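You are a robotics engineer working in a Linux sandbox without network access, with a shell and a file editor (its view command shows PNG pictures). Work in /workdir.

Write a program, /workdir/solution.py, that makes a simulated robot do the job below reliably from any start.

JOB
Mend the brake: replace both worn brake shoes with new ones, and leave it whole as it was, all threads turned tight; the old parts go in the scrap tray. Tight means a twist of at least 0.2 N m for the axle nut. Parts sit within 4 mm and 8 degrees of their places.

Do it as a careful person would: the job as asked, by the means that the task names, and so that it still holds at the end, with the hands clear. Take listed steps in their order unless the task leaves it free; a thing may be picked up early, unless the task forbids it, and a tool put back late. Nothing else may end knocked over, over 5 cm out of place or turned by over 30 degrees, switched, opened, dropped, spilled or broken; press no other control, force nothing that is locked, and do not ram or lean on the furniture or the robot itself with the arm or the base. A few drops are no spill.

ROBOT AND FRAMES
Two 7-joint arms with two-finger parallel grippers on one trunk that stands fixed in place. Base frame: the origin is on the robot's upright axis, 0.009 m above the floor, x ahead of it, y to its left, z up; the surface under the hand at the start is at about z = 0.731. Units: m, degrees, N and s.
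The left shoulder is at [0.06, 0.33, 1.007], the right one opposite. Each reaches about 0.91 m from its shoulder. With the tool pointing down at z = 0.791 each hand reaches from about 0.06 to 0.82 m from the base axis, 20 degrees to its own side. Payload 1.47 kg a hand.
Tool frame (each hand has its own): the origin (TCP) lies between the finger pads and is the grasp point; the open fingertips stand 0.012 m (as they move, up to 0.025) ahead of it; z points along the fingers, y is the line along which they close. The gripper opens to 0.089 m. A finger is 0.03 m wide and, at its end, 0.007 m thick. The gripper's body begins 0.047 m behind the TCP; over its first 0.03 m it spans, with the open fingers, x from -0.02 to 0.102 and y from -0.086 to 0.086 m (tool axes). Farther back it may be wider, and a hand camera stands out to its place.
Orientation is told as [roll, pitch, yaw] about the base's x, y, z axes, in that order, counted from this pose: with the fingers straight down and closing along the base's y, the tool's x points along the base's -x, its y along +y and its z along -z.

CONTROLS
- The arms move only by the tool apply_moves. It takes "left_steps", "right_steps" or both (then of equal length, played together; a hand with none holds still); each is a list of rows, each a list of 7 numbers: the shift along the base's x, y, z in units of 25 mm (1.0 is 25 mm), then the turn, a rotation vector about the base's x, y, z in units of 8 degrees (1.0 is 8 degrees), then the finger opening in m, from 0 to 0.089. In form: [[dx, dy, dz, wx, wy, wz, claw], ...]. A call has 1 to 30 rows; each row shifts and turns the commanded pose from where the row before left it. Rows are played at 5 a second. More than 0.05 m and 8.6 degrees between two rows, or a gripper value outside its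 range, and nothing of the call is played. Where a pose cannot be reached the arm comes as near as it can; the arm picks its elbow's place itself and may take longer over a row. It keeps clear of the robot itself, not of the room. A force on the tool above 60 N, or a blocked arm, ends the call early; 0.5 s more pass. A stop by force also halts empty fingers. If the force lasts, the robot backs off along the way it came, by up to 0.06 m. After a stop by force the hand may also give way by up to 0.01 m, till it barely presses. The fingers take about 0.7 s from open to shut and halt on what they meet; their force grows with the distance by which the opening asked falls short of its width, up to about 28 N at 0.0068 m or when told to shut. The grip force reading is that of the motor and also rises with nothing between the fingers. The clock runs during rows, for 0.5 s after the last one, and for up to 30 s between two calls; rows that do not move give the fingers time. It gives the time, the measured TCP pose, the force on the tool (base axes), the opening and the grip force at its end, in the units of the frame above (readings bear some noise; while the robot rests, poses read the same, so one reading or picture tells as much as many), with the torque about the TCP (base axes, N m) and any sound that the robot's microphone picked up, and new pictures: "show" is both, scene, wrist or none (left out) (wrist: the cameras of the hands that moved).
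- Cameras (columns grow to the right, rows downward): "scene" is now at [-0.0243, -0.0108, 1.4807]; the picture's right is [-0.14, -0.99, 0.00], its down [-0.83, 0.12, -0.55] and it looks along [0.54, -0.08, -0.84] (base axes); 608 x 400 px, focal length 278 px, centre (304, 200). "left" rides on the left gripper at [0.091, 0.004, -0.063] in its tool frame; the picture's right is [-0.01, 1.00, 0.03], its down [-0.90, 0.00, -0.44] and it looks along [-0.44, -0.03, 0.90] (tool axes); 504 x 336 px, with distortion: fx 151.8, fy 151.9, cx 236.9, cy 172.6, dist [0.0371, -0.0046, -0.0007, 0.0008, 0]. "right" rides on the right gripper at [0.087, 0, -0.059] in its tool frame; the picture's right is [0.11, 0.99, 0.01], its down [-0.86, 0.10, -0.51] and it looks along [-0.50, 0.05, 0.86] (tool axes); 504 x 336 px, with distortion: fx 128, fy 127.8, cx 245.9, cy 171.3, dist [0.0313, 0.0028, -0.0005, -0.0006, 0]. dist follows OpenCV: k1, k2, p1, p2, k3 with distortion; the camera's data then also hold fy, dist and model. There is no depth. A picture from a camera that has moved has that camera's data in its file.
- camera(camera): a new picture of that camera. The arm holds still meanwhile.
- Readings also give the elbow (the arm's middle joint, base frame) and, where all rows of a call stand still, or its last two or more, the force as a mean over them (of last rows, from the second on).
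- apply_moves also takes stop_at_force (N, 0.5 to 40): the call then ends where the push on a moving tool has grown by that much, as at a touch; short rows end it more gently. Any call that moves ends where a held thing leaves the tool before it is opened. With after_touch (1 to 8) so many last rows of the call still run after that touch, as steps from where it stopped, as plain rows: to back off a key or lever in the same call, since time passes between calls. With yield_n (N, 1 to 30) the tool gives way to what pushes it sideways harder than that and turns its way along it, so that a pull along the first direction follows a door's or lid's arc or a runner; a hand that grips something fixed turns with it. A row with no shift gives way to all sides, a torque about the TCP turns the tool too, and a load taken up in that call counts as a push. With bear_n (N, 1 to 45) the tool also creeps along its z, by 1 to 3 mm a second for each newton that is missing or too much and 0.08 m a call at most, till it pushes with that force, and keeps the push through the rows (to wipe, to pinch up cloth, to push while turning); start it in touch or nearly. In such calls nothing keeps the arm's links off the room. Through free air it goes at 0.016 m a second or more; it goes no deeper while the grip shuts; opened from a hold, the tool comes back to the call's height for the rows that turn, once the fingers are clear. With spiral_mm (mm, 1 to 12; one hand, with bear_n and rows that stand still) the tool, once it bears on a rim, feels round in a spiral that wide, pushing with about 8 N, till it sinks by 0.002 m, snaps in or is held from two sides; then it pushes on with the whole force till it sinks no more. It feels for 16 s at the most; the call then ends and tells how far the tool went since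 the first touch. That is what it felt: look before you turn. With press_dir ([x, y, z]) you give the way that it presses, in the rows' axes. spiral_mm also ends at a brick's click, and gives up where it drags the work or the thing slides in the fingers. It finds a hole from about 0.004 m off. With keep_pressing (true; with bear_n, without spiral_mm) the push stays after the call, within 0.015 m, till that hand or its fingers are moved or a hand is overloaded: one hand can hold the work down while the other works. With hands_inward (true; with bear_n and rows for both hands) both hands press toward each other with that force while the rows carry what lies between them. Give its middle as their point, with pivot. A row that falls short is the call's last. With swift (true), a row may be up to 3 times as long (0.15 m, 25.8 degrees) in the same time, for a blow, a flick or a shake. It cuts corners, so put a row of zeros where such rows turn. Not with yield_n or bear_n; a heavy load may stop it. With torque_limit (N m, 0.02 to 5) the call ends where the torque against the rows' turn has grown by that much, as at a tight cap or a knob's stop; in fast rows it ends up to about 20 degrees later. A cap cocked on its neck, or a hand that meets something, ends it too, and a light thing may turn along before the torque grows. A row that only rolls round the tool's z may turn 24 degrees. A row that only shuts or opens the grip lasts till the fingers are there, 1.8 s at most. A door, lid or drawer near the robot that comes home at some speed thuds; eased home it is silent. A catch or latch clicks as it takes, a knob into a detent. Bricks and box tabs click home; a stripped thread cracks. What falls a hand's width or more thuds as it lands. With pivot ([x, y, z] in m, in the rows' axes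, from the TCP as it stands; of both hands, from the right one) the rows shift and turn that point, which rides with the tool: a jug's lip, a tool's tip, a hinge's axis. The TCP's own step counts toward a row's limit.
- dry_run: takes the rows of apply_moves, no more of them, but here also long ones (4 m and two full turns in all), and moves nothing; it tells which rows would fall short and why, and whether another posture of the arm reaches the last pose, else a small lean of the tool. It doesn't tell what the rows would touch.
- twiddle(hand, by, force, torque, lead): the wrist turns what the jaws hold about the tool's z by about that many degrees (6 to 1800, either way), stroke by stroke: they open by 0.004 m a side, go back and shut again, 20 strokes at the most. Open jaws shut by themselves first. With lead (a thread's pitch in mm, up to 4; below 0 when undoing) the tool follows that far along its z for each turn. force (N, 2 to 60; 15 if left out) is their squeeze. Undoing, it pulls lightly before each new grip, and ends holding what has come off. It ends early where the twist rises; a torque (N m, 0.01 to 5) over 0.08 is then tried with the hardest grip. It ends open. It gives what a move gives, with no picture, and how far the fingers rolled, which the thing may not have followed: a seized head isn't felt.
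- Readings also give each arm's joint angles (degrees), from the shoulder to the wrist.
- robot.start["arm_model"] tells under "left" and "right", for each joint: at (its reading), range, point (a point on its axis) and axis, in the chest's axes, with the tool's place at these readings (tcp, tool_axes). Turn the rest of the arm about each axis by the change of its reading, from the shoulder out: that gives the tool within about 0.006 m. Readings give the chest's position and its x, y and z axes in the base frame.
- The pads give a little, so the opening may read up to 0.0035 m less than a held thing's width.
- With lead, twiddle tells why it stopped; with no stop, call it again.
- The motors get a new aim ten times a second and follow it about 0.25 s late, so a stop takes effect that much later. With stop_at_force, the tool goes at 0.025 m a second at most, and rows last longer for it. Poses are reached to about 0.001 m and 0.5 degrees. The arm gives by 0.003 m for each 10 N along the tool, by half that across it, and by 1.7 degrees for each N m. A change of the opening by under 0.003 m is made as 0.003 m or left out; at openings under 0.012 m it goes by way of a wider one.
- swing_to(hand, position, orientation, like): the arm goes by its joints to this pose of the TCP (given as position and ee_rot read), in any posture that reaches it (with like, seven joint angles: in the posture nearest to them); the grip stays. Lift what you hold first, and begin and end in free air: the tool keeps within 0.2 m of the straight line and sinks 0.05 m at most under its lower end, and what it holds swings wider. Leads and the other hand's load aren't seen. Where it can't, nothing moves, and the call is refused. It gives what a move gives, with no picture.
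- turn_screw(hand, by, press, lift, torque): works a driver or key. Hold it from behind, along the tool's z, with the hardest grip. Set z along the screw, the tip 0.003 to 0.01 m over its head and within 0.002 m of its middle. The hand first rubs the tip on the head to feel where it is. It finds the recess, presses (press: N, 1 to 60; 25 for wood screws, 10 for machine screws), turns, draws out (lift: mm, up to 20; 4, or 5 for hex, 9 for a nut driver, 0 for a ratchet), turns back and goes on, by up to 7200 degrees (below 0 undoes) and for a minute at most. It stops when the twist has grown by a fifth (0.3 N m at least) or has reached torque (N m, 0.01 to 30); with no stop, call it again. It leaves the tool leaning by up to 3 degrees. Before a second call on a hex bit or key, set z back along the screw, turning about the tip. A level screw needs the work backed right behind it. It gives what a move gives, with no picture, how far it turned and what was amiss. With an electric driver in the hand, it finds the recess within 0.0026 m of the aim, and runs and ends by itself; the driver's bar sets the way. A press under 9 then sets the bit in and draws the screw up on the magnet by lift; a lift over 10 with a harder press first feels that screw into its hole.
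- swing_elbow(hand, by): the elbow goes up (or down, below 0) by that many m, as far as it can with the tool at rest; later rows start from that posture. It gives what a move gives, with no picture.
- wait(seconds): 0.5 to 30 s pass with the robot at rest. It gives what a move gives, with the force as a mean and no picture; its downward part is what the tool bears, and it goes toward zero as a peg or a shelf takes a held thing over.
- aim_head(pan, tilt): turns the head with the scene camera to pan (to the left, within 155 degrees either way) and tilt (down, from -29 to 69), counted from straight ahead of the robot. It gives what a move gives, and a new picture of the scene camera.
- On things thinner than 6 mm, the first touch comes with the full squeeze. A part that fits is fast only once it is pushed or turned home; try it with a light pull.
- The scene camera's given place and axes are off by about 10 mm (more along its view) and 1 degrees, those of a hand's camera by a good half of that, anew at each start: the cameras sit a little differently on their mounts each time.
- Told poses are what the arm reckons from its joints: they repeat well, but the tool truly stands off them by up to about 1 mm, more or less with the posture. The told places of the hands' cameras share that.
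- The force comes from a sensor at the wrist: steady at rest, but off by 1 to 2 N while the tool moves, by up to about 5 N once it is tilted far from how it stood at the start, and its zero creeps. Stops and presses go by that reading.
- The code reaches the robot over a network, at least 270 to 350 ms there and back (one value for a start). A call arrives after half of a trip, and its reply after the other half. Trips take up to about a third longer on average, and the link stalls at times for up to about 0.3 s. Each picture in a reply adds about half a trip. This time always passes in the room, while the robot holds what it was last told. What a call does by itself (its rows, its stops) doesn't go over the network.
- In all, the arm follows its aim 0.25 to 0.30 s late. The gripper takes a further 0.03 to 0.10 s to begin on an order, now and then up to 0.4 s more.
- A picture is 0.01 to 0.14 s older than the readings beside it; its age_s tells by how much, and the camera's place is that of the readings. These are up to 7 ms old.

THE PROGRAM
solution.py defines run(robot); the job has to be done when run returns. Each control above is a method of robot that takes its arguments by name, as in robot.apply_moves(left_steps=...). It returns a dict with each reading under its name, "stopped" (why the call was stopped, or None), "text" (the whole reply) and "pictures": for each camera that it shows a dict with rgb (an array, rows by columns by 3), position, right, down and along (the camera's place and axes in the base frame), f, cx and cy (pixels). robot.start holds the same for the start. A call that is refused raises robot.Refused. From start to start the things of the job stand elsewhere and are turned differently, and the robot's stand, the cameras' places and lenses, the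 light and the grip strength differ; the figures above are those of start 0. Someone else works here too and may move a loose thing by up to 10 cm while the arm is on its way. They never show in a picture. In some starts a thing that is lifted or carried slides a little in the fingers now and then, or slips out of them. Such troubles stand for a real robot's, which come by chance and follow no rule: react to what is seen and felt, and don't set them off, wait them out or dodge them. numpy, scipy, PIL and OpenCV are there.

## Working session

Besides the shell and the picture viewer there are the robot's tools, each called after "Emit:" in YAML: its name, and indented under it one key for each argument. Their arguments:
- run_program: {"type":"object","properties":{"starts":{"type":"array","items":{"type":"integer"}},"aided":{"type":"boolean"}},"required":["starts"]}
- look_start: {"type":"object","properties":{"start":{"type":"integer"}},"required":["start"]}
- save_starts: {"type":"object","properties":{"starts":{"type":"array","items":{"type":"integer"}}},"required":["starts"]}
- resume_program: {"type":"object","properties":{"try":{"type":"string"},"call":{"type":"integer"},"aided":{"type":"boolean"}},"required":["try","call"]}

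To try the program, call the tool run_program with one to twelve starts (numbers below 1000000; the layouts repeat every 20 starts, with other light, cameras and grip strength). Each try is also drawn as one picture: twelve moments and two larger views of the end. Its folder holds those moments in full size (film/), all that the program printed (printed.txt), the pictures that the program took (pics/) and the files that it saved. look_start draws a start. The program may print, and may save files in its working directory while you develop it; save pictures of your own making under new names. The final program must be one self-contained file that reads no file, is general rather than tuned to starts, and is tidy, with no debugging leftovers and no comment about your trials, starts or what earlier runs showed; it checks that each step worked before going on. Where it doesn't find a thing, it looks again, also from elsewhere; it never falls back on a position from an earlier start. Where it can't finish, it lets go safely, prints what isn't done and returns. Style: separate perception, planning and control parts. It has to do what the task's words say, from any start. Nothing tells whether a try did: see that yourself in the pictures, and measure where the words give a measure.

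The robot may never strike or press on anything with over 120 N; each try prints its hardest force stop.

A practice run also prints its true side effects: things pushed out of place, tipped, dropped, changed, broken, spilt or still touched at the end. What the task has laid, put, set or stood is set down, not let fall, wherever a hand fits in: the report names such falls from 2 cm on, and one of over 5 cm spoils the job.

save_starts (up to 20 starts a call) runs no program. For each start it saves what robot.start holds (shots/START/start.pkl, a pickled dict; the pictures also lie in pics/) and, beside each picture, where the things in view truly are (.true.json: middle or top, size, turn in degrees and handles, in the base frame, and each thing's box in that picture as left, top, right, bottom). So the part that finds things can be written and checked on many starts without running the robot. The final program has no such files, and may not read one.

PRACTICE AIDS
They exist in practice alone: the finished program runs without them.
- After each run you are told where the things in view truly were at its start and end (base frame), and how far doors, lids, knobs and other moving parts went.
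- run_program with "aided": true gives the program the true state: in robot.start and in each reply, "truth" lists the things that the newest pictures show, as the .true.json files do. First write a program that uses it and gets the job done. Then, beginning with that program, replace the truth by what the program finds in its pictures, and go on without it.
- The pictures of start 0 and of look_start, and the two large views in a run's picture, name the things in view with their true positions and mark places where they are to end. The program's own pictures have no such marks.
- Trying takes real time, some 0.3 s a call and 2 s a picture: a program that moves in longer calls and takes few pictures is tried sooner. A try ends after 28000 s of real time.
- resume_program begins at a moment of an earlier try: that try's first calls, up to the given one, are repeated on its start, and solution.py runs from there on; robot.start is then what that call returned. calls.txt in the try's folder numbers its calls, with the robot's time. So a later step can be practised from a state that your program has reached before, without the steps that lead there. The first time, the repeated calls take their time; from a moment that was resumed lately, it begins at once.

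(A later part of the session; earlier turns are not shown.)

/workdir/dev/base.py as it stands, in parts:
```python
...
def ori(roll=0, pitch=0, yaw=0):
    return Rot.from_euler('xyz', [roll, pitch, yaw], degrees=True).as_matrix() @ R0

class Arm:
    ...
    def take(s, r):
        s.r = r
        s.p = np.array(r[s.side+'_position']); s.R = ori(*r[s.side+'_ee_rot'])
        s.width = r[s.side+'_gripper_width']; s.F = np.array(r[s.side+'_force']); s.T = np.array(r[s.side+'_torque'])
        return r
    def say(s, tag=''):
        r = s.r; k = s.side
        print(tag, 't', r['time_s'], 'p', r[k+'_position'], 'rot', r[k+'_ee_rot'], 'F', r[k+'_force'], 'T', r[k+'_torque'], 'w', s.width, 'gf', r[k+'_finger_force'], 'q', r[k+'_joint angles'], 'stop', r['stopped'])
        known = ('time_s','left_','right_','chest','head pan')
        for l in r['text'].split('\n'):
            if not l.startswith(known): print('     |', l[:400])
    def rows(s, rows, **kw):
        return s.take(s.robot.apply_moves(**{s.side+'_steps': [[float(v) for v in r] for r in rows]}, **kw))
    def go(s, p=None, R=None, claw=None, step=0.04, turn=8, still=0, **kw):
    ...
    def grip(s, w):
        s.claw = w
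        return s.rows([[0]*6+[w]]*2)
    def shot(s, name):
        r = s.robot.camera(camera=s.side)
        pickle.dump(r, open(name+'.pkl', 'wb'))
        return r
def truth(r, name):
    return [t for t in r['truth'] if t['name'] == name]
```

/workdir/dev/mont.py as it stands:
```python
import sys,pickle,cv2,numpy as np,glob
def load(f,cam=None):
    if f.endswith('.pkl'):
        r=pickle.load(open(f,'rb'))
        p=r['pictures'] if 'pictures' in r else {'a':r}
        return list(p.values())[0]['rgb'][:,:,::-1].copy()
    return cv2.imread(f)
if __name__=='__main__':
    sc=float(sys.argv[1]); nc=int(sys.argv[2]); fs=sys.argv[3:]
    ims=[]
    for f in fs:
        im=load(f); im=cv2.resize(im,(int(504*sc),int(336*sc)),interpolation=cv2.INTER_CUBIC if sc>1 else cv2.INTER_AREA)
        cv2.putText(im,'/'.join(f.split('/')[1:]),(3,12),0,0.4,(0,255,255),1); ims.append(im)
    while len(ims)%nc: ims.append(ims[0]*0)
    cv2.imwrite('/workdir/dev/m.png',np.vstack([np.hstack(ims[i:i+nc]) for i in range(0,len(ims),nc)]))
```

View /workdir/dev/m.png

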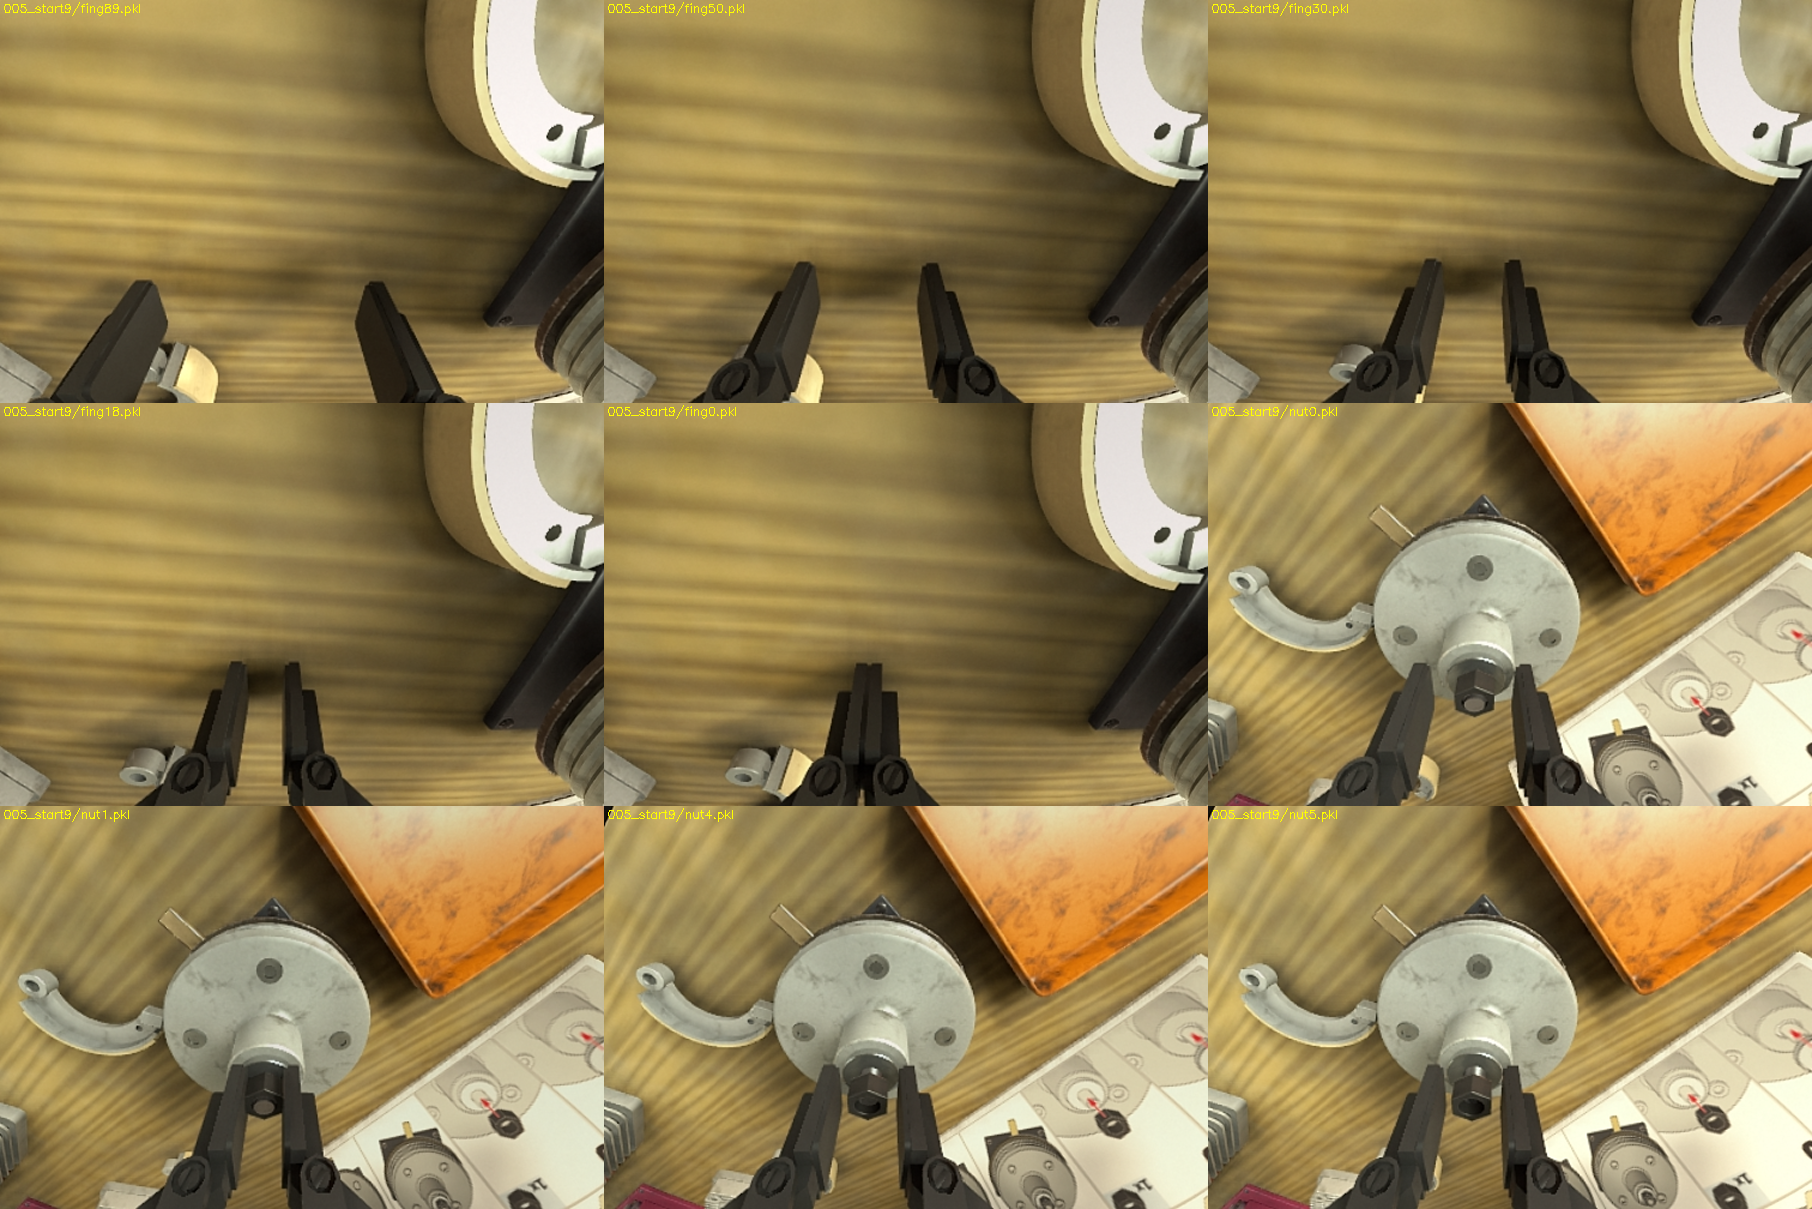

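View /workdir/runs/005_start9/film.png

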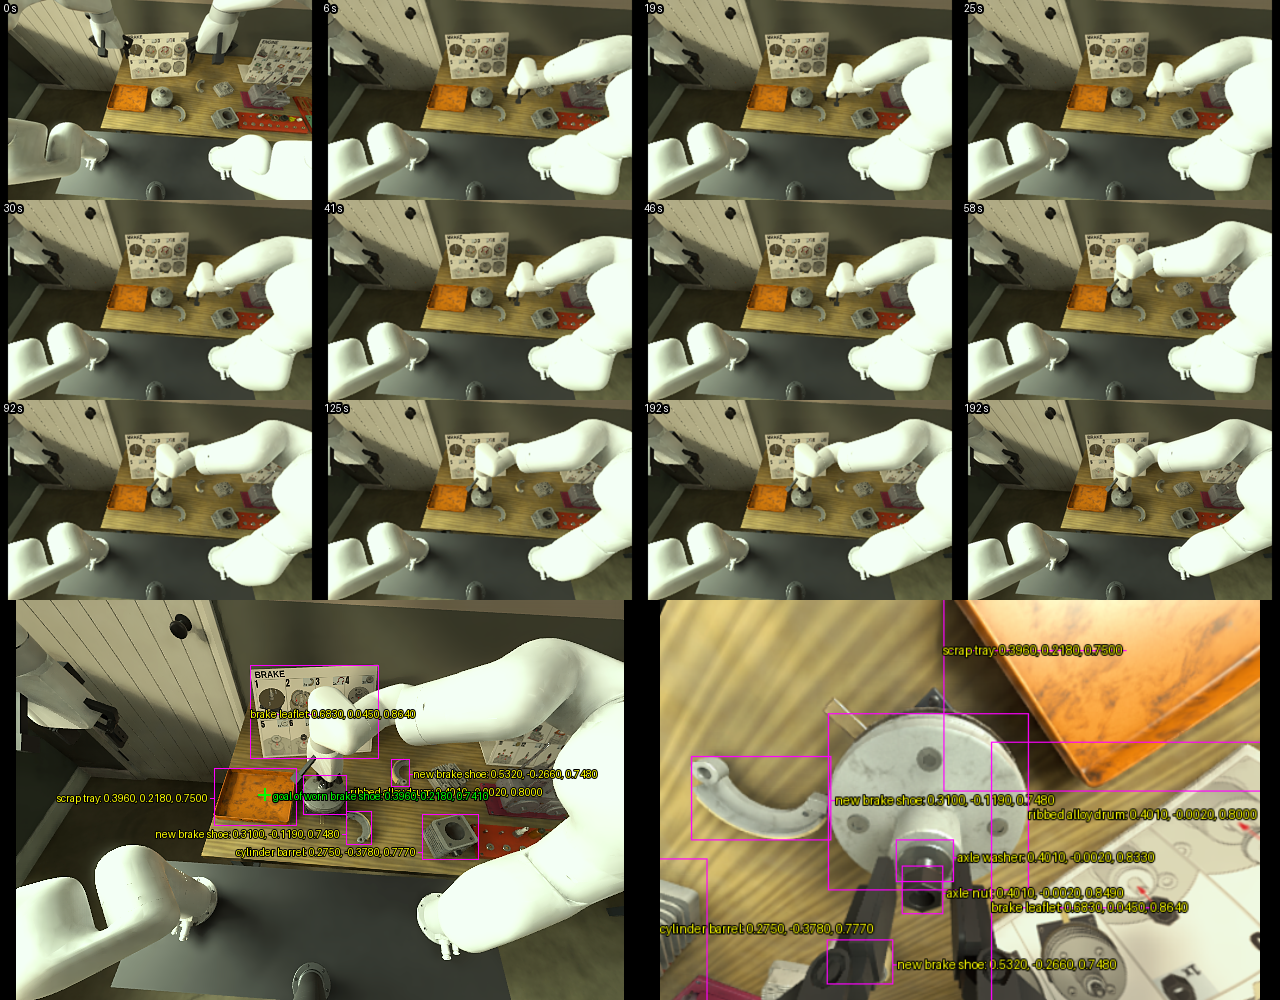

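```bash
cd /workdir; cat > dev/x3.py <<'E'
def run(robot):
    a = Arm(robot, 'right'); b = Arm(robot, 'left')
    a.take(robot.twiddle(hand='right', by=-1440, force=30, lead=-1.7)); a.say('tw')
    r=a.shot('nut'); print(truth(r,'axle nut'))
    a.claw = 0
    a.go(a.p+[0,0,0.03], step=0.005, stop_at_force=10); a.say('lift')
    r=a.shot('nutup'); print(truth(r,'axle nut'))
    a.go([0.40,-0.2,0.92], ori())
    a.go([0.32,-0.23,0.775]); a.go([0.32,-0.23,0.75], step=0.002, stop_at_force=3); a.say('down')
    a.grip(0.045); a.go(a.p+[0,0,0.16])
    a.go([0.401,-0.002,0.92]); r=a.shot('wash0')
    a.go([0.401,-0.002,0.8555]); a.say(); a.grip(0); a.say('washer'); r=a.shot('wash1')
    a.go(a.p+[0,0,0.03], step=0.005, stop_at_force=10); a.say('lift'); r=a.shot('wash2'); print(r['truth'])
    a.go([0.40,-0.2,0.92], ori())
    a.go([0.39,-0.27,0.775]); a.go([0.39,-0.27,0.75], step=0.002, stop_at_force=3); a.say('down')
    a.grip(0.05); a.go(a.p+[0,0,0.16], claw=0.06)
    a.go([0.401,-0.002,0.92]); r=a.shot('drum0')
    a.go([0.401,-0.002,0.835]); a.say(); a.grip(0); a.say('drum'); r=a.shot('drum1')
    a.go(a.p+[0,0,0.1], step=0.005, stop_at_force=20); a.say('lift'); r=a.shot('drum2'); print(r['truth'])
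    a.go([0.396,0.2,0.94]); a.say()
    a.go([0.396,0.2,0.82]); a.go([0.396,0.2,0.79], step=0.002, stop_at_force=6); a.say('down')
    a.grip(0.07); a.go(a.p+[0,0,0.14], claw=0.089)
    c = a.shot('x')['pictures']['right']
    off = a.R.T @ (c['position'] - a.p); al = a.R.T @ c['along']
    def look(t, dist, R, name):
        p = np.array(t) - dist * (R @ al) - R @ off
        a.go([p[0],p[1],max(p[2],0.92)], R); a.go(p); a.say(name); r = a.shot(name); a.go([p[0],p[1],max(p[2],0.92)]); return r
    r = look([0.401,-0.002,0.79], 0.17, ori(0,25,0), 'in0'); print(r['truth'])
    r = look([0.401,-0.002,0.79], 0.19, ori(0,0,0), 'in1')
    r = look([0.401,-0.002,0.79], 0.19, ori(0,-25,0), 'in2')
    r = look([0.401,-0.002,0.79], 0.19, ori(0,-25,-90), 'in3')
    r = look([0.401,-0.002,0.79], 0.19, ori(0,-15,-180), 'in4')
E
cat dev/base.py dev/x3.py > solution.py
```

```text
(no output)
```

Emit:
resume_program:
  try: "runs/005_start9"
  call: 44
  aided: true

```text
start 9: the program ran to its end; ended at 295 s after 54 calls; force stops 0; side effects: none; picture: runs/006_start9/film.png
truly, at the start (base frame, m): new brake shoe middle [0.532, -0.266, 0.748], turned 76.0 degrees; new brake shoe middle [0.31, -0.119, 0.748], turned -65.0 degrees; ribbed alloy drum middle [0.401, -0.002, 0.8], turned -91.0 degrees; axle washer middle [0.401, -0.002, 0.833], turned -91.0 degrees; axle nut middle [0.401, -0.002, 0.842], turned 44.0 degrees; scrap top [0.396, 0.218, 0.741], turned -91.0 degrees; scrap tray middle [0.396, 0.218, 0.75], turned -91.0 degrees; brake leaflet middle [0.683, 0.045, 0.864], turned -81.0 degrees; cylinder barrel middle [0.275, -0.378, 0.777], turned -71.0 degrees
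truly, at the end (base frame, m): new brake shoe middle [0.532, -0.266, 0.748], turned 76.0 degrees; new brake shoe middle [0.31, -0.119, 0.748], turned -65.0 degrees; horseshoe return spring middle [0.396, -0.002, 0.784], turned -91.0 degrees; ribbed alloy drum middle [0.396, 0.2, 0.771], turned -91.0 degrees; axle washer middle [0.39, -0.27, 0.739], turned -91.0 degrees; axle nut middle [0.32, -0.231, 0.742], turned -89.0 degrees; worn brake shoe middle [0.4, -0.032, 0.781], turned -91.0 degrees; worn brake shoe middle [0.401, 0.029, 0.781], turned 89.0 degrees; scrap top [0.396, 0.218, 0.741], turned -91.0 degrees; brake leaflet middle [0.683, 0.045, 0.864], turned -81.0 degrees; scrap tray middle [0.396, 0.218, 0.75], turned -91.0 degrees; cylinder barrel middle [0.275, -0.378, 0.777], turned -71.0 degrees
[0.396, -0.002, 0.784], 'size': [0.059, 0.066, 0.016], 'yaw': -91.0, 'tilt': 0, 'foot_top_z': [0.776, 0.791]}, {'name': 'ribbed alloy drum', 'centre': [0.396, 0.2, 0.771], 'size': [0.137, 0.137, 0.06], 'yaw': -91.0, 'tilt': 0, 'foot_top_z': [0.741, 0.8]}, {'name': 'axle washer', 'centre': [0.39, -0.27, 0.739], 'size': [0.03, 0.03, 0.005], 'yaw': -91.0, 'tilt': 0, 'foot_top_z': [0.737, 0.742]}, {'name': 'axle nut', 'centre': [0.32, -0.231, 0.742], 'size': [0.018, 0.021, 0.01], 'yaw': -89.0, 'tilt': 0, 'foot_top_z': [0.737, 0.747]}, {'name': 'worn brake shoe', 'centre': [0.4, -0.032, 0.781], 'size': [0.057, 0.109, 0.023], 'yaw': -91.0, 'tilt': 0, 'foot_top_z': [0.769, 0.792]}, {'name': 'worn brake shoe', 'centre': [0.401, 0.029, 0.781], 'size': [0.057, 0.109, 0.023], 'yaw': 89.0, 'tilt': 180, 'foot_top_z': [0.769, 0.792]}, {'name': 'scrap', 'top': [0.396, 0.218, 0.741], 'size': [0.23, 0.182], 'yaw': -91.0}, {'name': 'brake leaflet', 'centre': [0.683, 0.045, 0.864],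 'size': [0.402, 0.184, 0.254], 'yaw': -81.0, 'tilt': 0, 'foot_top_z': [0.737, 0.991]}, {'name': 'scrap tray', 'centre': [0.396, 0.218, 0.75], 'size': [0.237, 0.189, 0.027], 'yaw': -91.0, 'tilt': 0, 'foot_top_z': [0.737, 0.764]}, {'name': 'cylinder barrel', 'centre': [0.275, -0.378, 0.777], 'size': [0.104, 0.105, 0.08], 'yaw': -71.0, 'tilt': 0, 'foot_top_z': [0.737, 0.817]}, {'name': 'cylinder head', 'centre': [0.512, -0.424, 0.759], 'size': [0.108, 0.096, 0.044], 'yaw': -66.0, 'tilt': 0, 'foot_top_z': [0.737, 0.781]}]
in1 t 276.3 p [0.4037, -0.0142, 0.8959] rot [0.0, 0.2, 0.1] F [-0.1, 0.1, -0.1] T [-0.01, -0.02, 0.0] w 0.0887 gf 0.0 q [2.2, 5.8, 41.0, 124.0, -4.6, 51.8, -134.1] stop None
     | right joints allow a turn about the tool's z of: [310.0, -40.0]
in2 t 280.8 p [0.3591, -0.0144, 0.8864] rot [0.0, -24.8, -0.3] F [-0.4, -1.3, -0.5] T [0.17, -0.08, 0.08] w 0.0887 gf 0.0 q [-0.7, -12.9, 53.2, 145.9, -20.1, 28.2, -109.9] stop None
     | right joints allow a turn about the tool's z of: [270.0, -70.0]
in3 t 286.9 p [0.388, 0.0399, 0.8866] rot [0.1, -25.2, -89.9] F [-0.6, 0.3, 0.3] T [-0.04, -0.08, 0.04] w 0.0887 gf 0.1 q [16.7, 35.0, 49.2, 94.0, -35.8, 88.7, -14.9] stop None
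     | right joints allow a turn about the tool's z of: [200.0, -170.0]
in4 t 292.9 p [0.4249, 0.0118, 0.8923] rot [-0.2, -15.2, -179.8] F [-0.6, 1.1, -0.2] T [-0.15, -0.05, 0.06] w 0.0887 gf 0.1 q [3.7, 23.8, 40.5, 104.0, -5.1, 68.8, 45.3] stop None
     | right joints allow a turn about the tool's z of: [140.0, -250.0]
```

```bash
cd /workdir; R=runs/006_start9; grep -v 'joints allow' $R/printed.txt | cut -c1-220; cat $R/calls.txt | tr '\n' ';'; python3 dev/mont.py 2 2 $R/in{0,1,2,3,4}.pkl $R/drum2.pkl
```

```text
tw t 209.5 p [0.401, -0.0008, 0.8726] rot [-1.1, -0.6, 24.4] F [-0.4, -0.1, -0.1] T [0.0, -0.05, -0.01] w 0.018 gf 28.2 q [13.3, 8.9, 32.0, 124.3, -7.9, 48.2, -154.2] stop it has come off its thread and is still held
     | fingers rolled: -250.0
     | strokes: 2
     | stopped: it has come off its thread and is still held
[{'name': 'axle nut', 'centre': [0.401, -0.001, 0.854], 'size': [0.018, 0.021, 0.01], 'yaw': -65.0, 'tilt': 2, 'foot_top_z': [0.849, 0.86]}]
lift t 212.4 p [0.4003, -0.0009, 0.9033] rot [-1.1, -0.6, 24.4] F [-0.5, 0.0, -0.6] T [-0.01, -0.07, -0.01] w 0.018 gf 27.6 q [12.7, 5.7, 32.5, 122.3, -5.3, 52.9, -156.1] stop None
[{'name': 'axle nut', 'centre': [0.401, -0.001, 0.885], 'size': [0.018, 0.021, 0.01], 'yaw': -65.0, 'tilt': 2, 'foot_top_z': [0.879, 0.891]}]
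down t 219.3 p [0.3206, -0.2302, 0.7629] rot [0.0, 0.2, 0.4] F [-0.8, -0.2, 1.0] T [-0.03, -0.07, 0.0] w 0.018 gf 27.6 q [4.8, -8.0, 18.1, 167.3, 7.3, 20.7, -164.5] stop stopped in row 8 (right hand): the force on the to
     | stopped in row 8 (right hand): the force on the tool changed by as much as was asked; the commanded pose now lies on the row's line, as far along as the tool got
 t 226.7 p [0.4013, -0.002, 0.8563] rot [0.0, 0.2, 0.4] F [-0.4, 0.1, 0.1] T [-0.01, -0.07, 0.0] w 0.0452 gf 0.1 q [14.2, 10.8, 30.3, 125.0, -7.3, 46.1, -131.2] stop None
washer t 228.2 p [0.4009, -0.0021, 0.8559] rot [0.0, 0.2, 0.4] F [-0.6, 0.6, -0.2] T [-0.01, -0.07, -0.01] w 0.0299 gf 28.1 q [14.3, 10.7, 30.3, 125.1, -7.3, 46.0, -131.2] stop None
lift t 231.0 p [0.4011, -0.0025, 0.8865] rot [0.0, 0.2, 0.3] F [-0.5, 0.3, -0.4] T [-0.05, -0.08, -0.01] w 0.0299 gf 28.3 q [13.6, 7.4, 30.9, 123.3, -4.7, 50.6, -133.1] stop None
[{'name': 'new brake shoe', 'centre': [0.532, -0.266, 0.748], 'size': [0.057, 0.109, 0.023], 'yaw': 76.0, 'tilt': 0, 'foot_top_z': [0.737, 0.76]}, {'name': 'new brake shoe', 'centre': [0.31, -0.119, 0.748], 'size': [0.05
down t 238.0 p [0.39, -0.2696, 0.7628] rot [-0.1, 0.0, 0.0] F [-0.4, -0.2, 0.3] T [0.0, -0.02, 0.0] w 0.0299 gf 27.8 q [-2.8, 1.5, 13.0, 156.6, -1.1, 21.9, -168.7] stop stopped in row 9 (right hand): the force on the too
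     | stopped in row 9 (right hand): the force on the tool changed by as much as was asked; the commanded pose now lies on the row's line, as far along as the tool got
 t 246.4 p [0.4015, -0.0017, 0.8353] rot [-0.1, -0.1, 0.0] F [-0.1, 0.2, 0.3] T [-0.04, -0.03, -0.01] w 0.06 gf 0.1 q [12.2, 13.7, 32.3, 126.0, -10.8, 43.0, -128.2] stop None
drum t 248.8 p [0.4011, -0.0021, 0.835] rot [0.0, 0.0, 0.0] F [0.0, 0.1, 0.0] T [0.01, -0.02, -0.02] w 0.0415 gf 28.1 q [12.1, 13.6, 32.4, 126.1, -10.7, 42.8, -128.3] stop None
lift t 254.3 p [0.4011, -0.0015, 0.935] rot [0.0, 0.0, 0.0] F [-0.4, 0.2, -6.4] T [-0.04, -0.06, -0.01] w 0.0415 gf 27.5 q [10.2, 3.2, 34.3, 119.3, -2.1, 58.1, -134.5] stop None
[{'name': 'new brake shoe', 'centre': [0.532, -0.266, 0.748], 'size': [0.057, 0.109, 0.023], 'yaw': 76.0, 'tilt': 0, 'foot_top_z': [0.737, 0.76]}, {'name': 'new brake shoe', 'centre': [0.31, -0.119, 0.748], 'size': [0.05
 t 257.6 p [0.3963, 0.2005, 0.9413] rot [0.0, 0.0, 0.0] F [-0.5, 0.2, -6.7] T [-0.03, -0.06, -0.01] w 0.0415 gf 27.7 q [34.4, 37.0, 34.1, 75.4, -20.6, 73.6, -111.1] stop None
down t 262.9 p [0.3959, 0.2002, 0.8054] rot [0.0, 0.0, 0.0] F [-0.6, 0.0, -5.7] T [0.02, -0.09, -0.01] w 0.0415 gf 28.2 q [34.7, 45.2, 30.7, 85.2, -25.8, 56.8, -107.7] stop stopped in row 10 (right hand): the force on th
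     | stopped in row 10 (right hand): the force on the tool changed by as much as was asked; the commanded pose now lies on the row's line, as far along as the tool got
in0 t 271.6 p [0.4491, -0.015, 0.864] rot [0.1, 25.0, -0.1] F [-0.4, 1.1, 0.3] T [-0.16, -0.08, 0.06] w 0.0887 gf 0.2 q [3.7, 33.4, 36.2, 95.2, -3.7, 77.0, -139.9] stop None
[{'name': 'new brake shoe', 'centre': [0.532, -0.266, 0.748], 'size': [0.057, 0.109, 0.023], 'yaw': 76.0, 'tilt': 0, 'foot_top_z': [0.737, 0.76]}, {'name': 'new brake shoe', 'centre': [0.31, -0.119, 0.748], 'size': [0.05
in1 t 276.3 p [0.4037, -0.0142, 0.8959] rot [0.0, 0.2, 0.1] F [-0.1, 0.1, -0.1] T [-0.01, -0.02, 0.0] w 0.0887 gf 0.0 q [2.2, 5.8, 41.0, 124.0, -4.6, 51.8, -134.1] stop None
in2 t 280.8 p [0.3591, -0.0144, 0.8864] rot [0.0, -24.8, -0.3] F [-0.4, -1.3, -0.5] T [0.17, -0.08, 0.08] w 0.0887 gf 0.0 q [-0.7, -12.9, 53.2, 145.9, -20.1, 28.2, -109.9] stop None
in3 t 286.9 p [0.388, 0.0399, 0.8866] rot [0.1, -25.2, -89.9] F [-0.6, 0.3, 0.3] T [-0.04, -0.08, 0.04] w 0.0887 gf 0.1 q [16.7, 35.0, 49.2, 94.0, -35.8, 88.7, -14.9] stop None
in4 t 292.9 p [0.4249, 0.0118, 0.8923] rot [-0.2, -15.2, -179.8] F [-0.6, 1.1, -0.2] T [-0.15, -0.05, 0.06] w 0.0887 gf 0.1 q [3.7, 23.8, 40.5, 104.0, -5.1, 68.8, 45.3] stop None
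1 2.9 s apply_moves;2 5.5 s apply_moves;3 7.0 s apply_moves;4 7.3 s camera;5 12.5 s apply_moves;6 13.6 s apply_moves;7 15.0 s apply_moves;8 18.7 s apply_moves;9 19.8 s apply_moves;10 21.3 s apply_moves;11 21.6 s camera;12 24.6 s apply_moves;13 25.6 s apply_moves;14 27.1 s apply_moves;15 29.7 s apply_moves;16 30.8 s apply_moves;17 32.3 s apply_moves;18 32.7 s camera;19 35.4 s apply_moves;20 36.4 s apply_moves;21 37.9 s apply_moves;22 38.2 s camera;23 40.8 s apply_moves;24 41.9 s apply_moves;25 43.3 s apply_moves;26 45.9 s apply_moves;27 47.2 s apply_moves;28 48.6 s apply_moves;29 49.0 s camera;30 51.6 s apply_moves;31 52.7 s apply_moves;32 54.4 s apply_moves;33 56.4 s apply_moves;34 57.5 s apply_moves;35 57.9 s camera;36 59.5 s apply_moves;37 59.9 s camera;38 92.0 s twiddle;39 92.4 s camera;40 124.7 s twiddle;41 125.1 s camera;42 158.0 s twiddle;43 158.4 s camera;44 191.8 s twiddle;45 209.5 s twiddle;46 209.9 s camera;47 212.4 s apply_moves;48 212.8 s camera;49 214.8 s apply_moves;50 216.8 s apply_moves;51 219.3 s apply_moves;52 220.8 s apply_moves;53 222.7 s apply_moves;54 224.9 s apply_moves;55 225.3 s camera;56 226.7 s apply_moves;57 228.2 s apply_moves;58 228.5 s camera;59 231.0 s apply_moves;60 231.3 s camera;61 233.6 s apply_moves;62 235.5 s apply_moves;63 238.0 s apply_moves;64 239.5 s apply_moves;65 241.4 s apply_moves;66 244.4 s apply_moves;67 244.7 s camera;68 246.4 s apply_moves;69 248.8 s apply_moves;70 249.2 s camera;71 254.3 s apply_moves;72 254.6 s camera;73 257.6 s apply_moves;74 260.0 s apply_moves;75 262.9 s apply_moves;76 264.5 s apply_moves;77 266.2 s apply_moves;78 266.6 s camera;79 269.6 s apply_moves;80 271.6 s apply_moves;81 272.0 s camera;82 273.4 s apply_moves;83 275.2 s apply_moves;84 276.3 s apply_moves;85 276.6 s camera;86 277.9 s apply_moves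;87 279.6 s apply_moves;88 280.8 s apply_moves;89 281.2 s camera;90 282.4 s apply_moves;91 285.7 s apply_moves;92 286.9 s apply_moves;93 287.3 s camera;94 288.6 s apply_moves;95 291.8 s apply_moves;96 292.9 s apply_moves;97 293.2 s camera;98 294.5 s apply_moves;
```

View /workdir/dev/m.png

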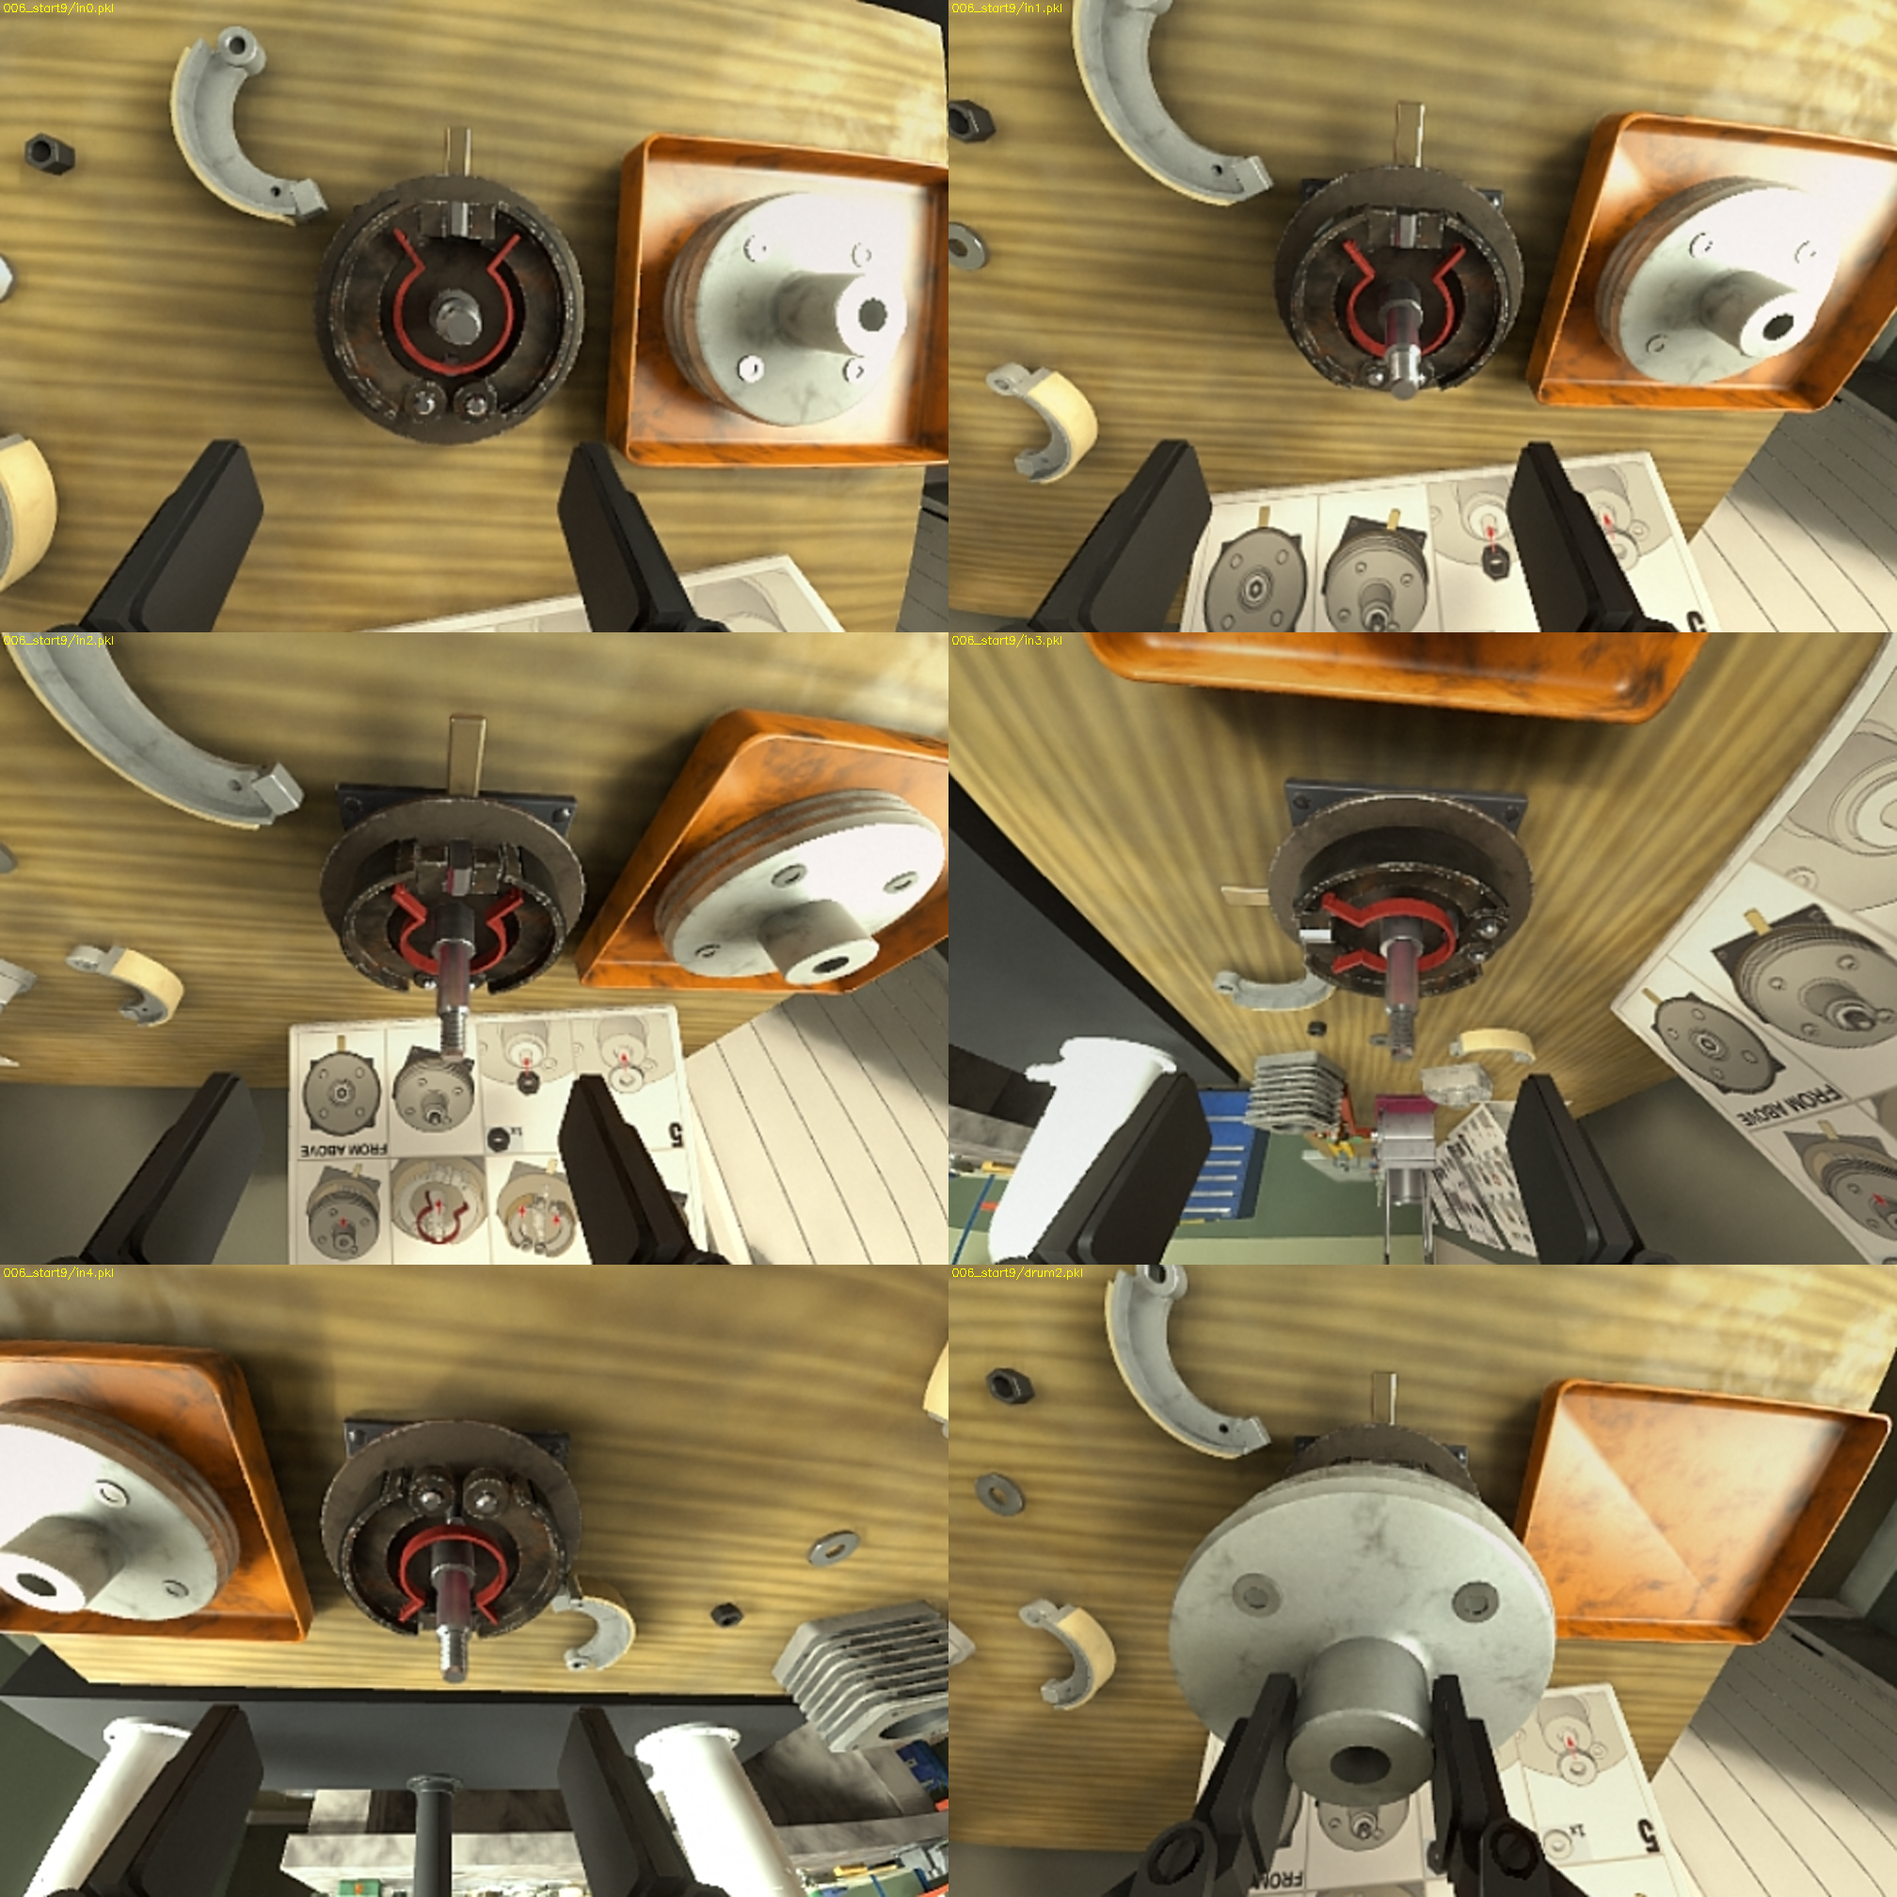

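```bash
cd /workdir; cat > dev/x4.py <<'E'
def run(robot):
    a = Arm(robot, 'right'); b = Arm(robot, 'left')
    c = a.shot('x')['pictures']['right']
    off = a.R.T @ (c['position'] - a.p); al = a.R.T @ c['along']
    def look(t, dist, R, name):
        p = np.array(t) - dist * (R @ al) - R @ off
        a.go([p[0],p[1],max(p[2],0.92)], R); a.go(p); r = a.shot(name); a.go([p[0],p[1],max(p[2],0.92)]); return r
    S='horseshoe return spring'
    a.go([0.402,-0.002,0.92], ori(0,0,-1), claw=0.066)
    a.go([0.402,-0.002,0.825]); a.shot('sp0')
    a.go([0.402,-0.002,0.80], step=0.001, stop_at_force=3); a.say('touch')
    a.go([0.402,-0.002,a.p[2]+0.0035]); a.grip(0); a.say('grip'); r=a.shot('sp1'); print(truth(r,S))
    for i in range(10):
        a.rows([[0,0,0.04,0,0,0,0]]+[[0]*7]*2); a.say('up')
    r=a.shot('sp2'); print(truth(r,S))
    a.go([0.402,-0.002,0.90], step=0.01); r=a.shot('sp3'); print(truth(r,S))
    a.go([0.50,-0.14,0.90]); a.go([0.50,-0.14,0.785]); a.shot('sp4'); a.go([0.50,-0.14,0.76], step=0.001, stop_at_force=2); a.say('down')
    a.grip(0.07); r=a.shot('sp5'); print(truth(r,S)); a.go([0.50,-0.14,0.90])
    look([0.50,-0.14,0.745], 0.115, ori(0,25,0), 'sp6')
    look([0.401,-0.002,0.79], 0.14, ori(0,25,0), 'in0')
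    a.go([0.401,-0.055,0.92], ori(0,0,-1), claw=0.016)
    a.go([0.400,-0.055,0.83]); a.shot('sh0')
    a.go([0.400,-0.055,0.80], step=0.001, stop_at_force=3); a.say('touch'); a.shot('sh1')
    pickle.dump(robot.camera(camera='scene'), open('scene.pkl','wb'))
    a.go(a.p+[0,0,0.001]); a.grip(0); a.say('grip'); r=a.shot('sh2'); print(truth(r,'worn brake shoe'))
    for i in range(6):
        a.rows([[0,0,0.12,0,0,0,0]]+[[0]*7]*2); a.say('up')
    a.go([a.p[0],a.p[1],0.90], step=0.005, stop_at_force=15); a.say('up'); r=a.shot('sh3'); print(truth(r,'worn brake shoe'))
E
cat dev/base.py dev/x4.py > solution.py
```

```text
(no output)
```

Emit:
resume_program:
  try: "runs/006_start9"
  call: 98
  aided: true

```text
start 9: the program ran to its end; ended at 379 s after 53 calls; force stops 0; side effects: none; picture: runs/007_start9/film.png
truly, at the start (base frame, m): new brake shoe middle [0.532, -0.266, 0.748], turned 76.0 degrees; new brake shoe middle [0.31, -0.119, 0.748], turned -65.0 degrees; ribbed alloy drum middle [0.401, -0.002, 0.8], turned -91.0 degrees; axle washer middle [0.401, -0.002, 0.833], turned -91.0 degrees; axle nut middle [0.401, -0.002, 0.842], turned 44.0 degrees; scrap top [0.396, 0.218, 0.741], turned -91.0 degrees; scrap tray middle [0.396, 0.218, 0.75], turned -91.0 degrees; brake leaflet middle [0.683, 0.045, 0.864], turned -81.0 degrees; cylinder barrel middle [0.275, -0.378, 0.777], turned -71.0 degrees
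truly, at the end (base frame, m): new brake shoe middle [0.532, -0.266, 0.748], turned 76.0 degrees; new brake shoe middle [0.31, -0.119, 0.748], turned -65.0 degrees; horseshoe return spring middle [0.493, -0.139, 0.741], turned -91.0 degrees; ribbed alloy drum middle [0.396, 0.2, 0.771], turned -91.0 degrees; axle washer middle [0.39, -0.27, 0.739], turned -91.0 degrees; axle nut middle [0.32, -0.231, 0.742], turned -89.0 degrees; worn brake shoe middle [0.4, -0.032, 0.781], turned -91.0 degrees; worn brake shoe middle [0.401, 0.029, 0.781], turned 89.0 degrees; scrap top [0.396, 0.218, 0.741], turned -91.0 degrees; brake leaflet middle [0.683, 0.045, 0.864], turned -81.0 degrees; scrap tray middle [0.396, 0.218, 0.75], turned -91.0 degrees; cylinder barrel middle [0.275, -0.378, 0.777], turned -71.0 degrees; cylinder head middle [0.512, -0.424, 0.759], turned -66.0 degrees
0.4, -0.032, 0.781], 'size': [0.057, 0.109, 0.023], 'yaw': -90.0, 'tilt': 0, 'foot_top_z': [0.769, 0.792]}, {'name': 'worn brake shoe', 'centre': [0.401, 0.029, 0.781], 'size': [0.057, 0.109, 0.023], 'yaw': 89.0, 'tilt': 180, 'foot_top_z': [0.769, 0.792]}]
up t 367.6 p [0.399, -0.0542, 0.8173] rot [-0.1, -0.1, -0.8] F [-0.2, 0.1, -0.1] T [-0.01, -0.02, 0.0] w 0.0 gf 22.3 q [-30.3, 23.3, 69.9, 133.2, -33.0, 43.3, -115.9] stop stopped in row 1 (right hand): the held thing left the tool; the commanded pose is now the measured one
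     | right joints allow a turn about the tool's z of: [310.0, -80.0]
     | stopped in row 1 (right hand): the held thing left the tool; the commanded pose is now the measured one
up t 369.1 p [0.3988, -0.0545, 0.8199] rot [-0.1, -0.2, -0.8] F [0.1, -0.3, -0.3] T [0.03, 0.01, 0.0] w 0.0 gf 22.9 q [-30.9, 22.9, 70.6, 133.2, -32.5, 43.5, -116.2] stop None
     | right joints allow a turn about the tool's z of: [310.0, -80.0]
up t 370.6 p [0.3989, -0.0545, 0.8232] rot [-0.1, -0.2, -0.8] F [0.0, -0.1, -0.4] T [0.0, 0.01, -0.01] w 0.0 gf 21.4 q [-31.7, 22.5, 71.5, 133.2, -31.9, 43.9, -116.6] stop None
     | right joints allow a turn about the tool's z of: [310.0, -80.0]
up t 372.0 p [0.3985, -0.0542, 0.8265] rot [-0.1, -0.2, -0.8] F [-0.1, 0.1, -0.2] T [-0.02, -0.01, -0.01] w 0.0 gf 22.3 q [-32.5, 22.1, 72.4, 133.1, -31.2, 44.3, -117.1] stop None
     | right joints allow a turn about the tool's z of: [310.0, -80.0]
up t 373.5 p [0.3985, -0.0544, 0.8294] rot [-0.1, -0.2, -0.8] F [-0.1, 0.1, -0.5] T [-0.02, 0.0, 0.0] w 0.0 gf 22.0 q [-33.1, 21.8, 73.1, 133.1, -30.8, 44.6, -117.4] stop None
     | right joints allow a turn about the tool's z of: [310.0, -80.0]
up t 374.9 p [0.3993, -0.0541, 0.8324] rot [-0.1, -0.1, -0.8] F [0.0, 0.0, -0.1] T [-0.02, 0.01, 0.0] w 0.0 gf 22.1 q [-33.7, 21.6, 73.9, 132.9, -30.2, 45.0, -117.8] stop None
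     | right joints allow a turn about the tool's z of: [310.0, -80.0]
up t 378.6 p [0.399, -0.0546, 0.9003] rot [-0.1, -0.2, -0.9] F [0.2, 0.0, -0.4] T [-0.02, 0.03, -0.01] w 0.0 gf 22.3 q [-52.8, 18.6, 95.5, 129.3, -23.2, 54.8, -122.3] stop None
     | right joints allow a turn about the tool's z of: [310.0, -80.0]
[{'name': 'worn brake shoe', 'centre': [0.4, -0.032, 0.781], 'size': [0.057, 0.109, 0.023], 'yaw': -91.0, 'tilt': 0, 'foot_top_z': [0.769, 0.792]}, {'name': 'worn brake shoe', 'centre': [0.401, 0.029, 0.781], 'size': [0.057, 0.109, 0.023], 'yaw': 89.0, 'tilt': 180, 'foot_top_z': [0.769, 0.792]}]
```

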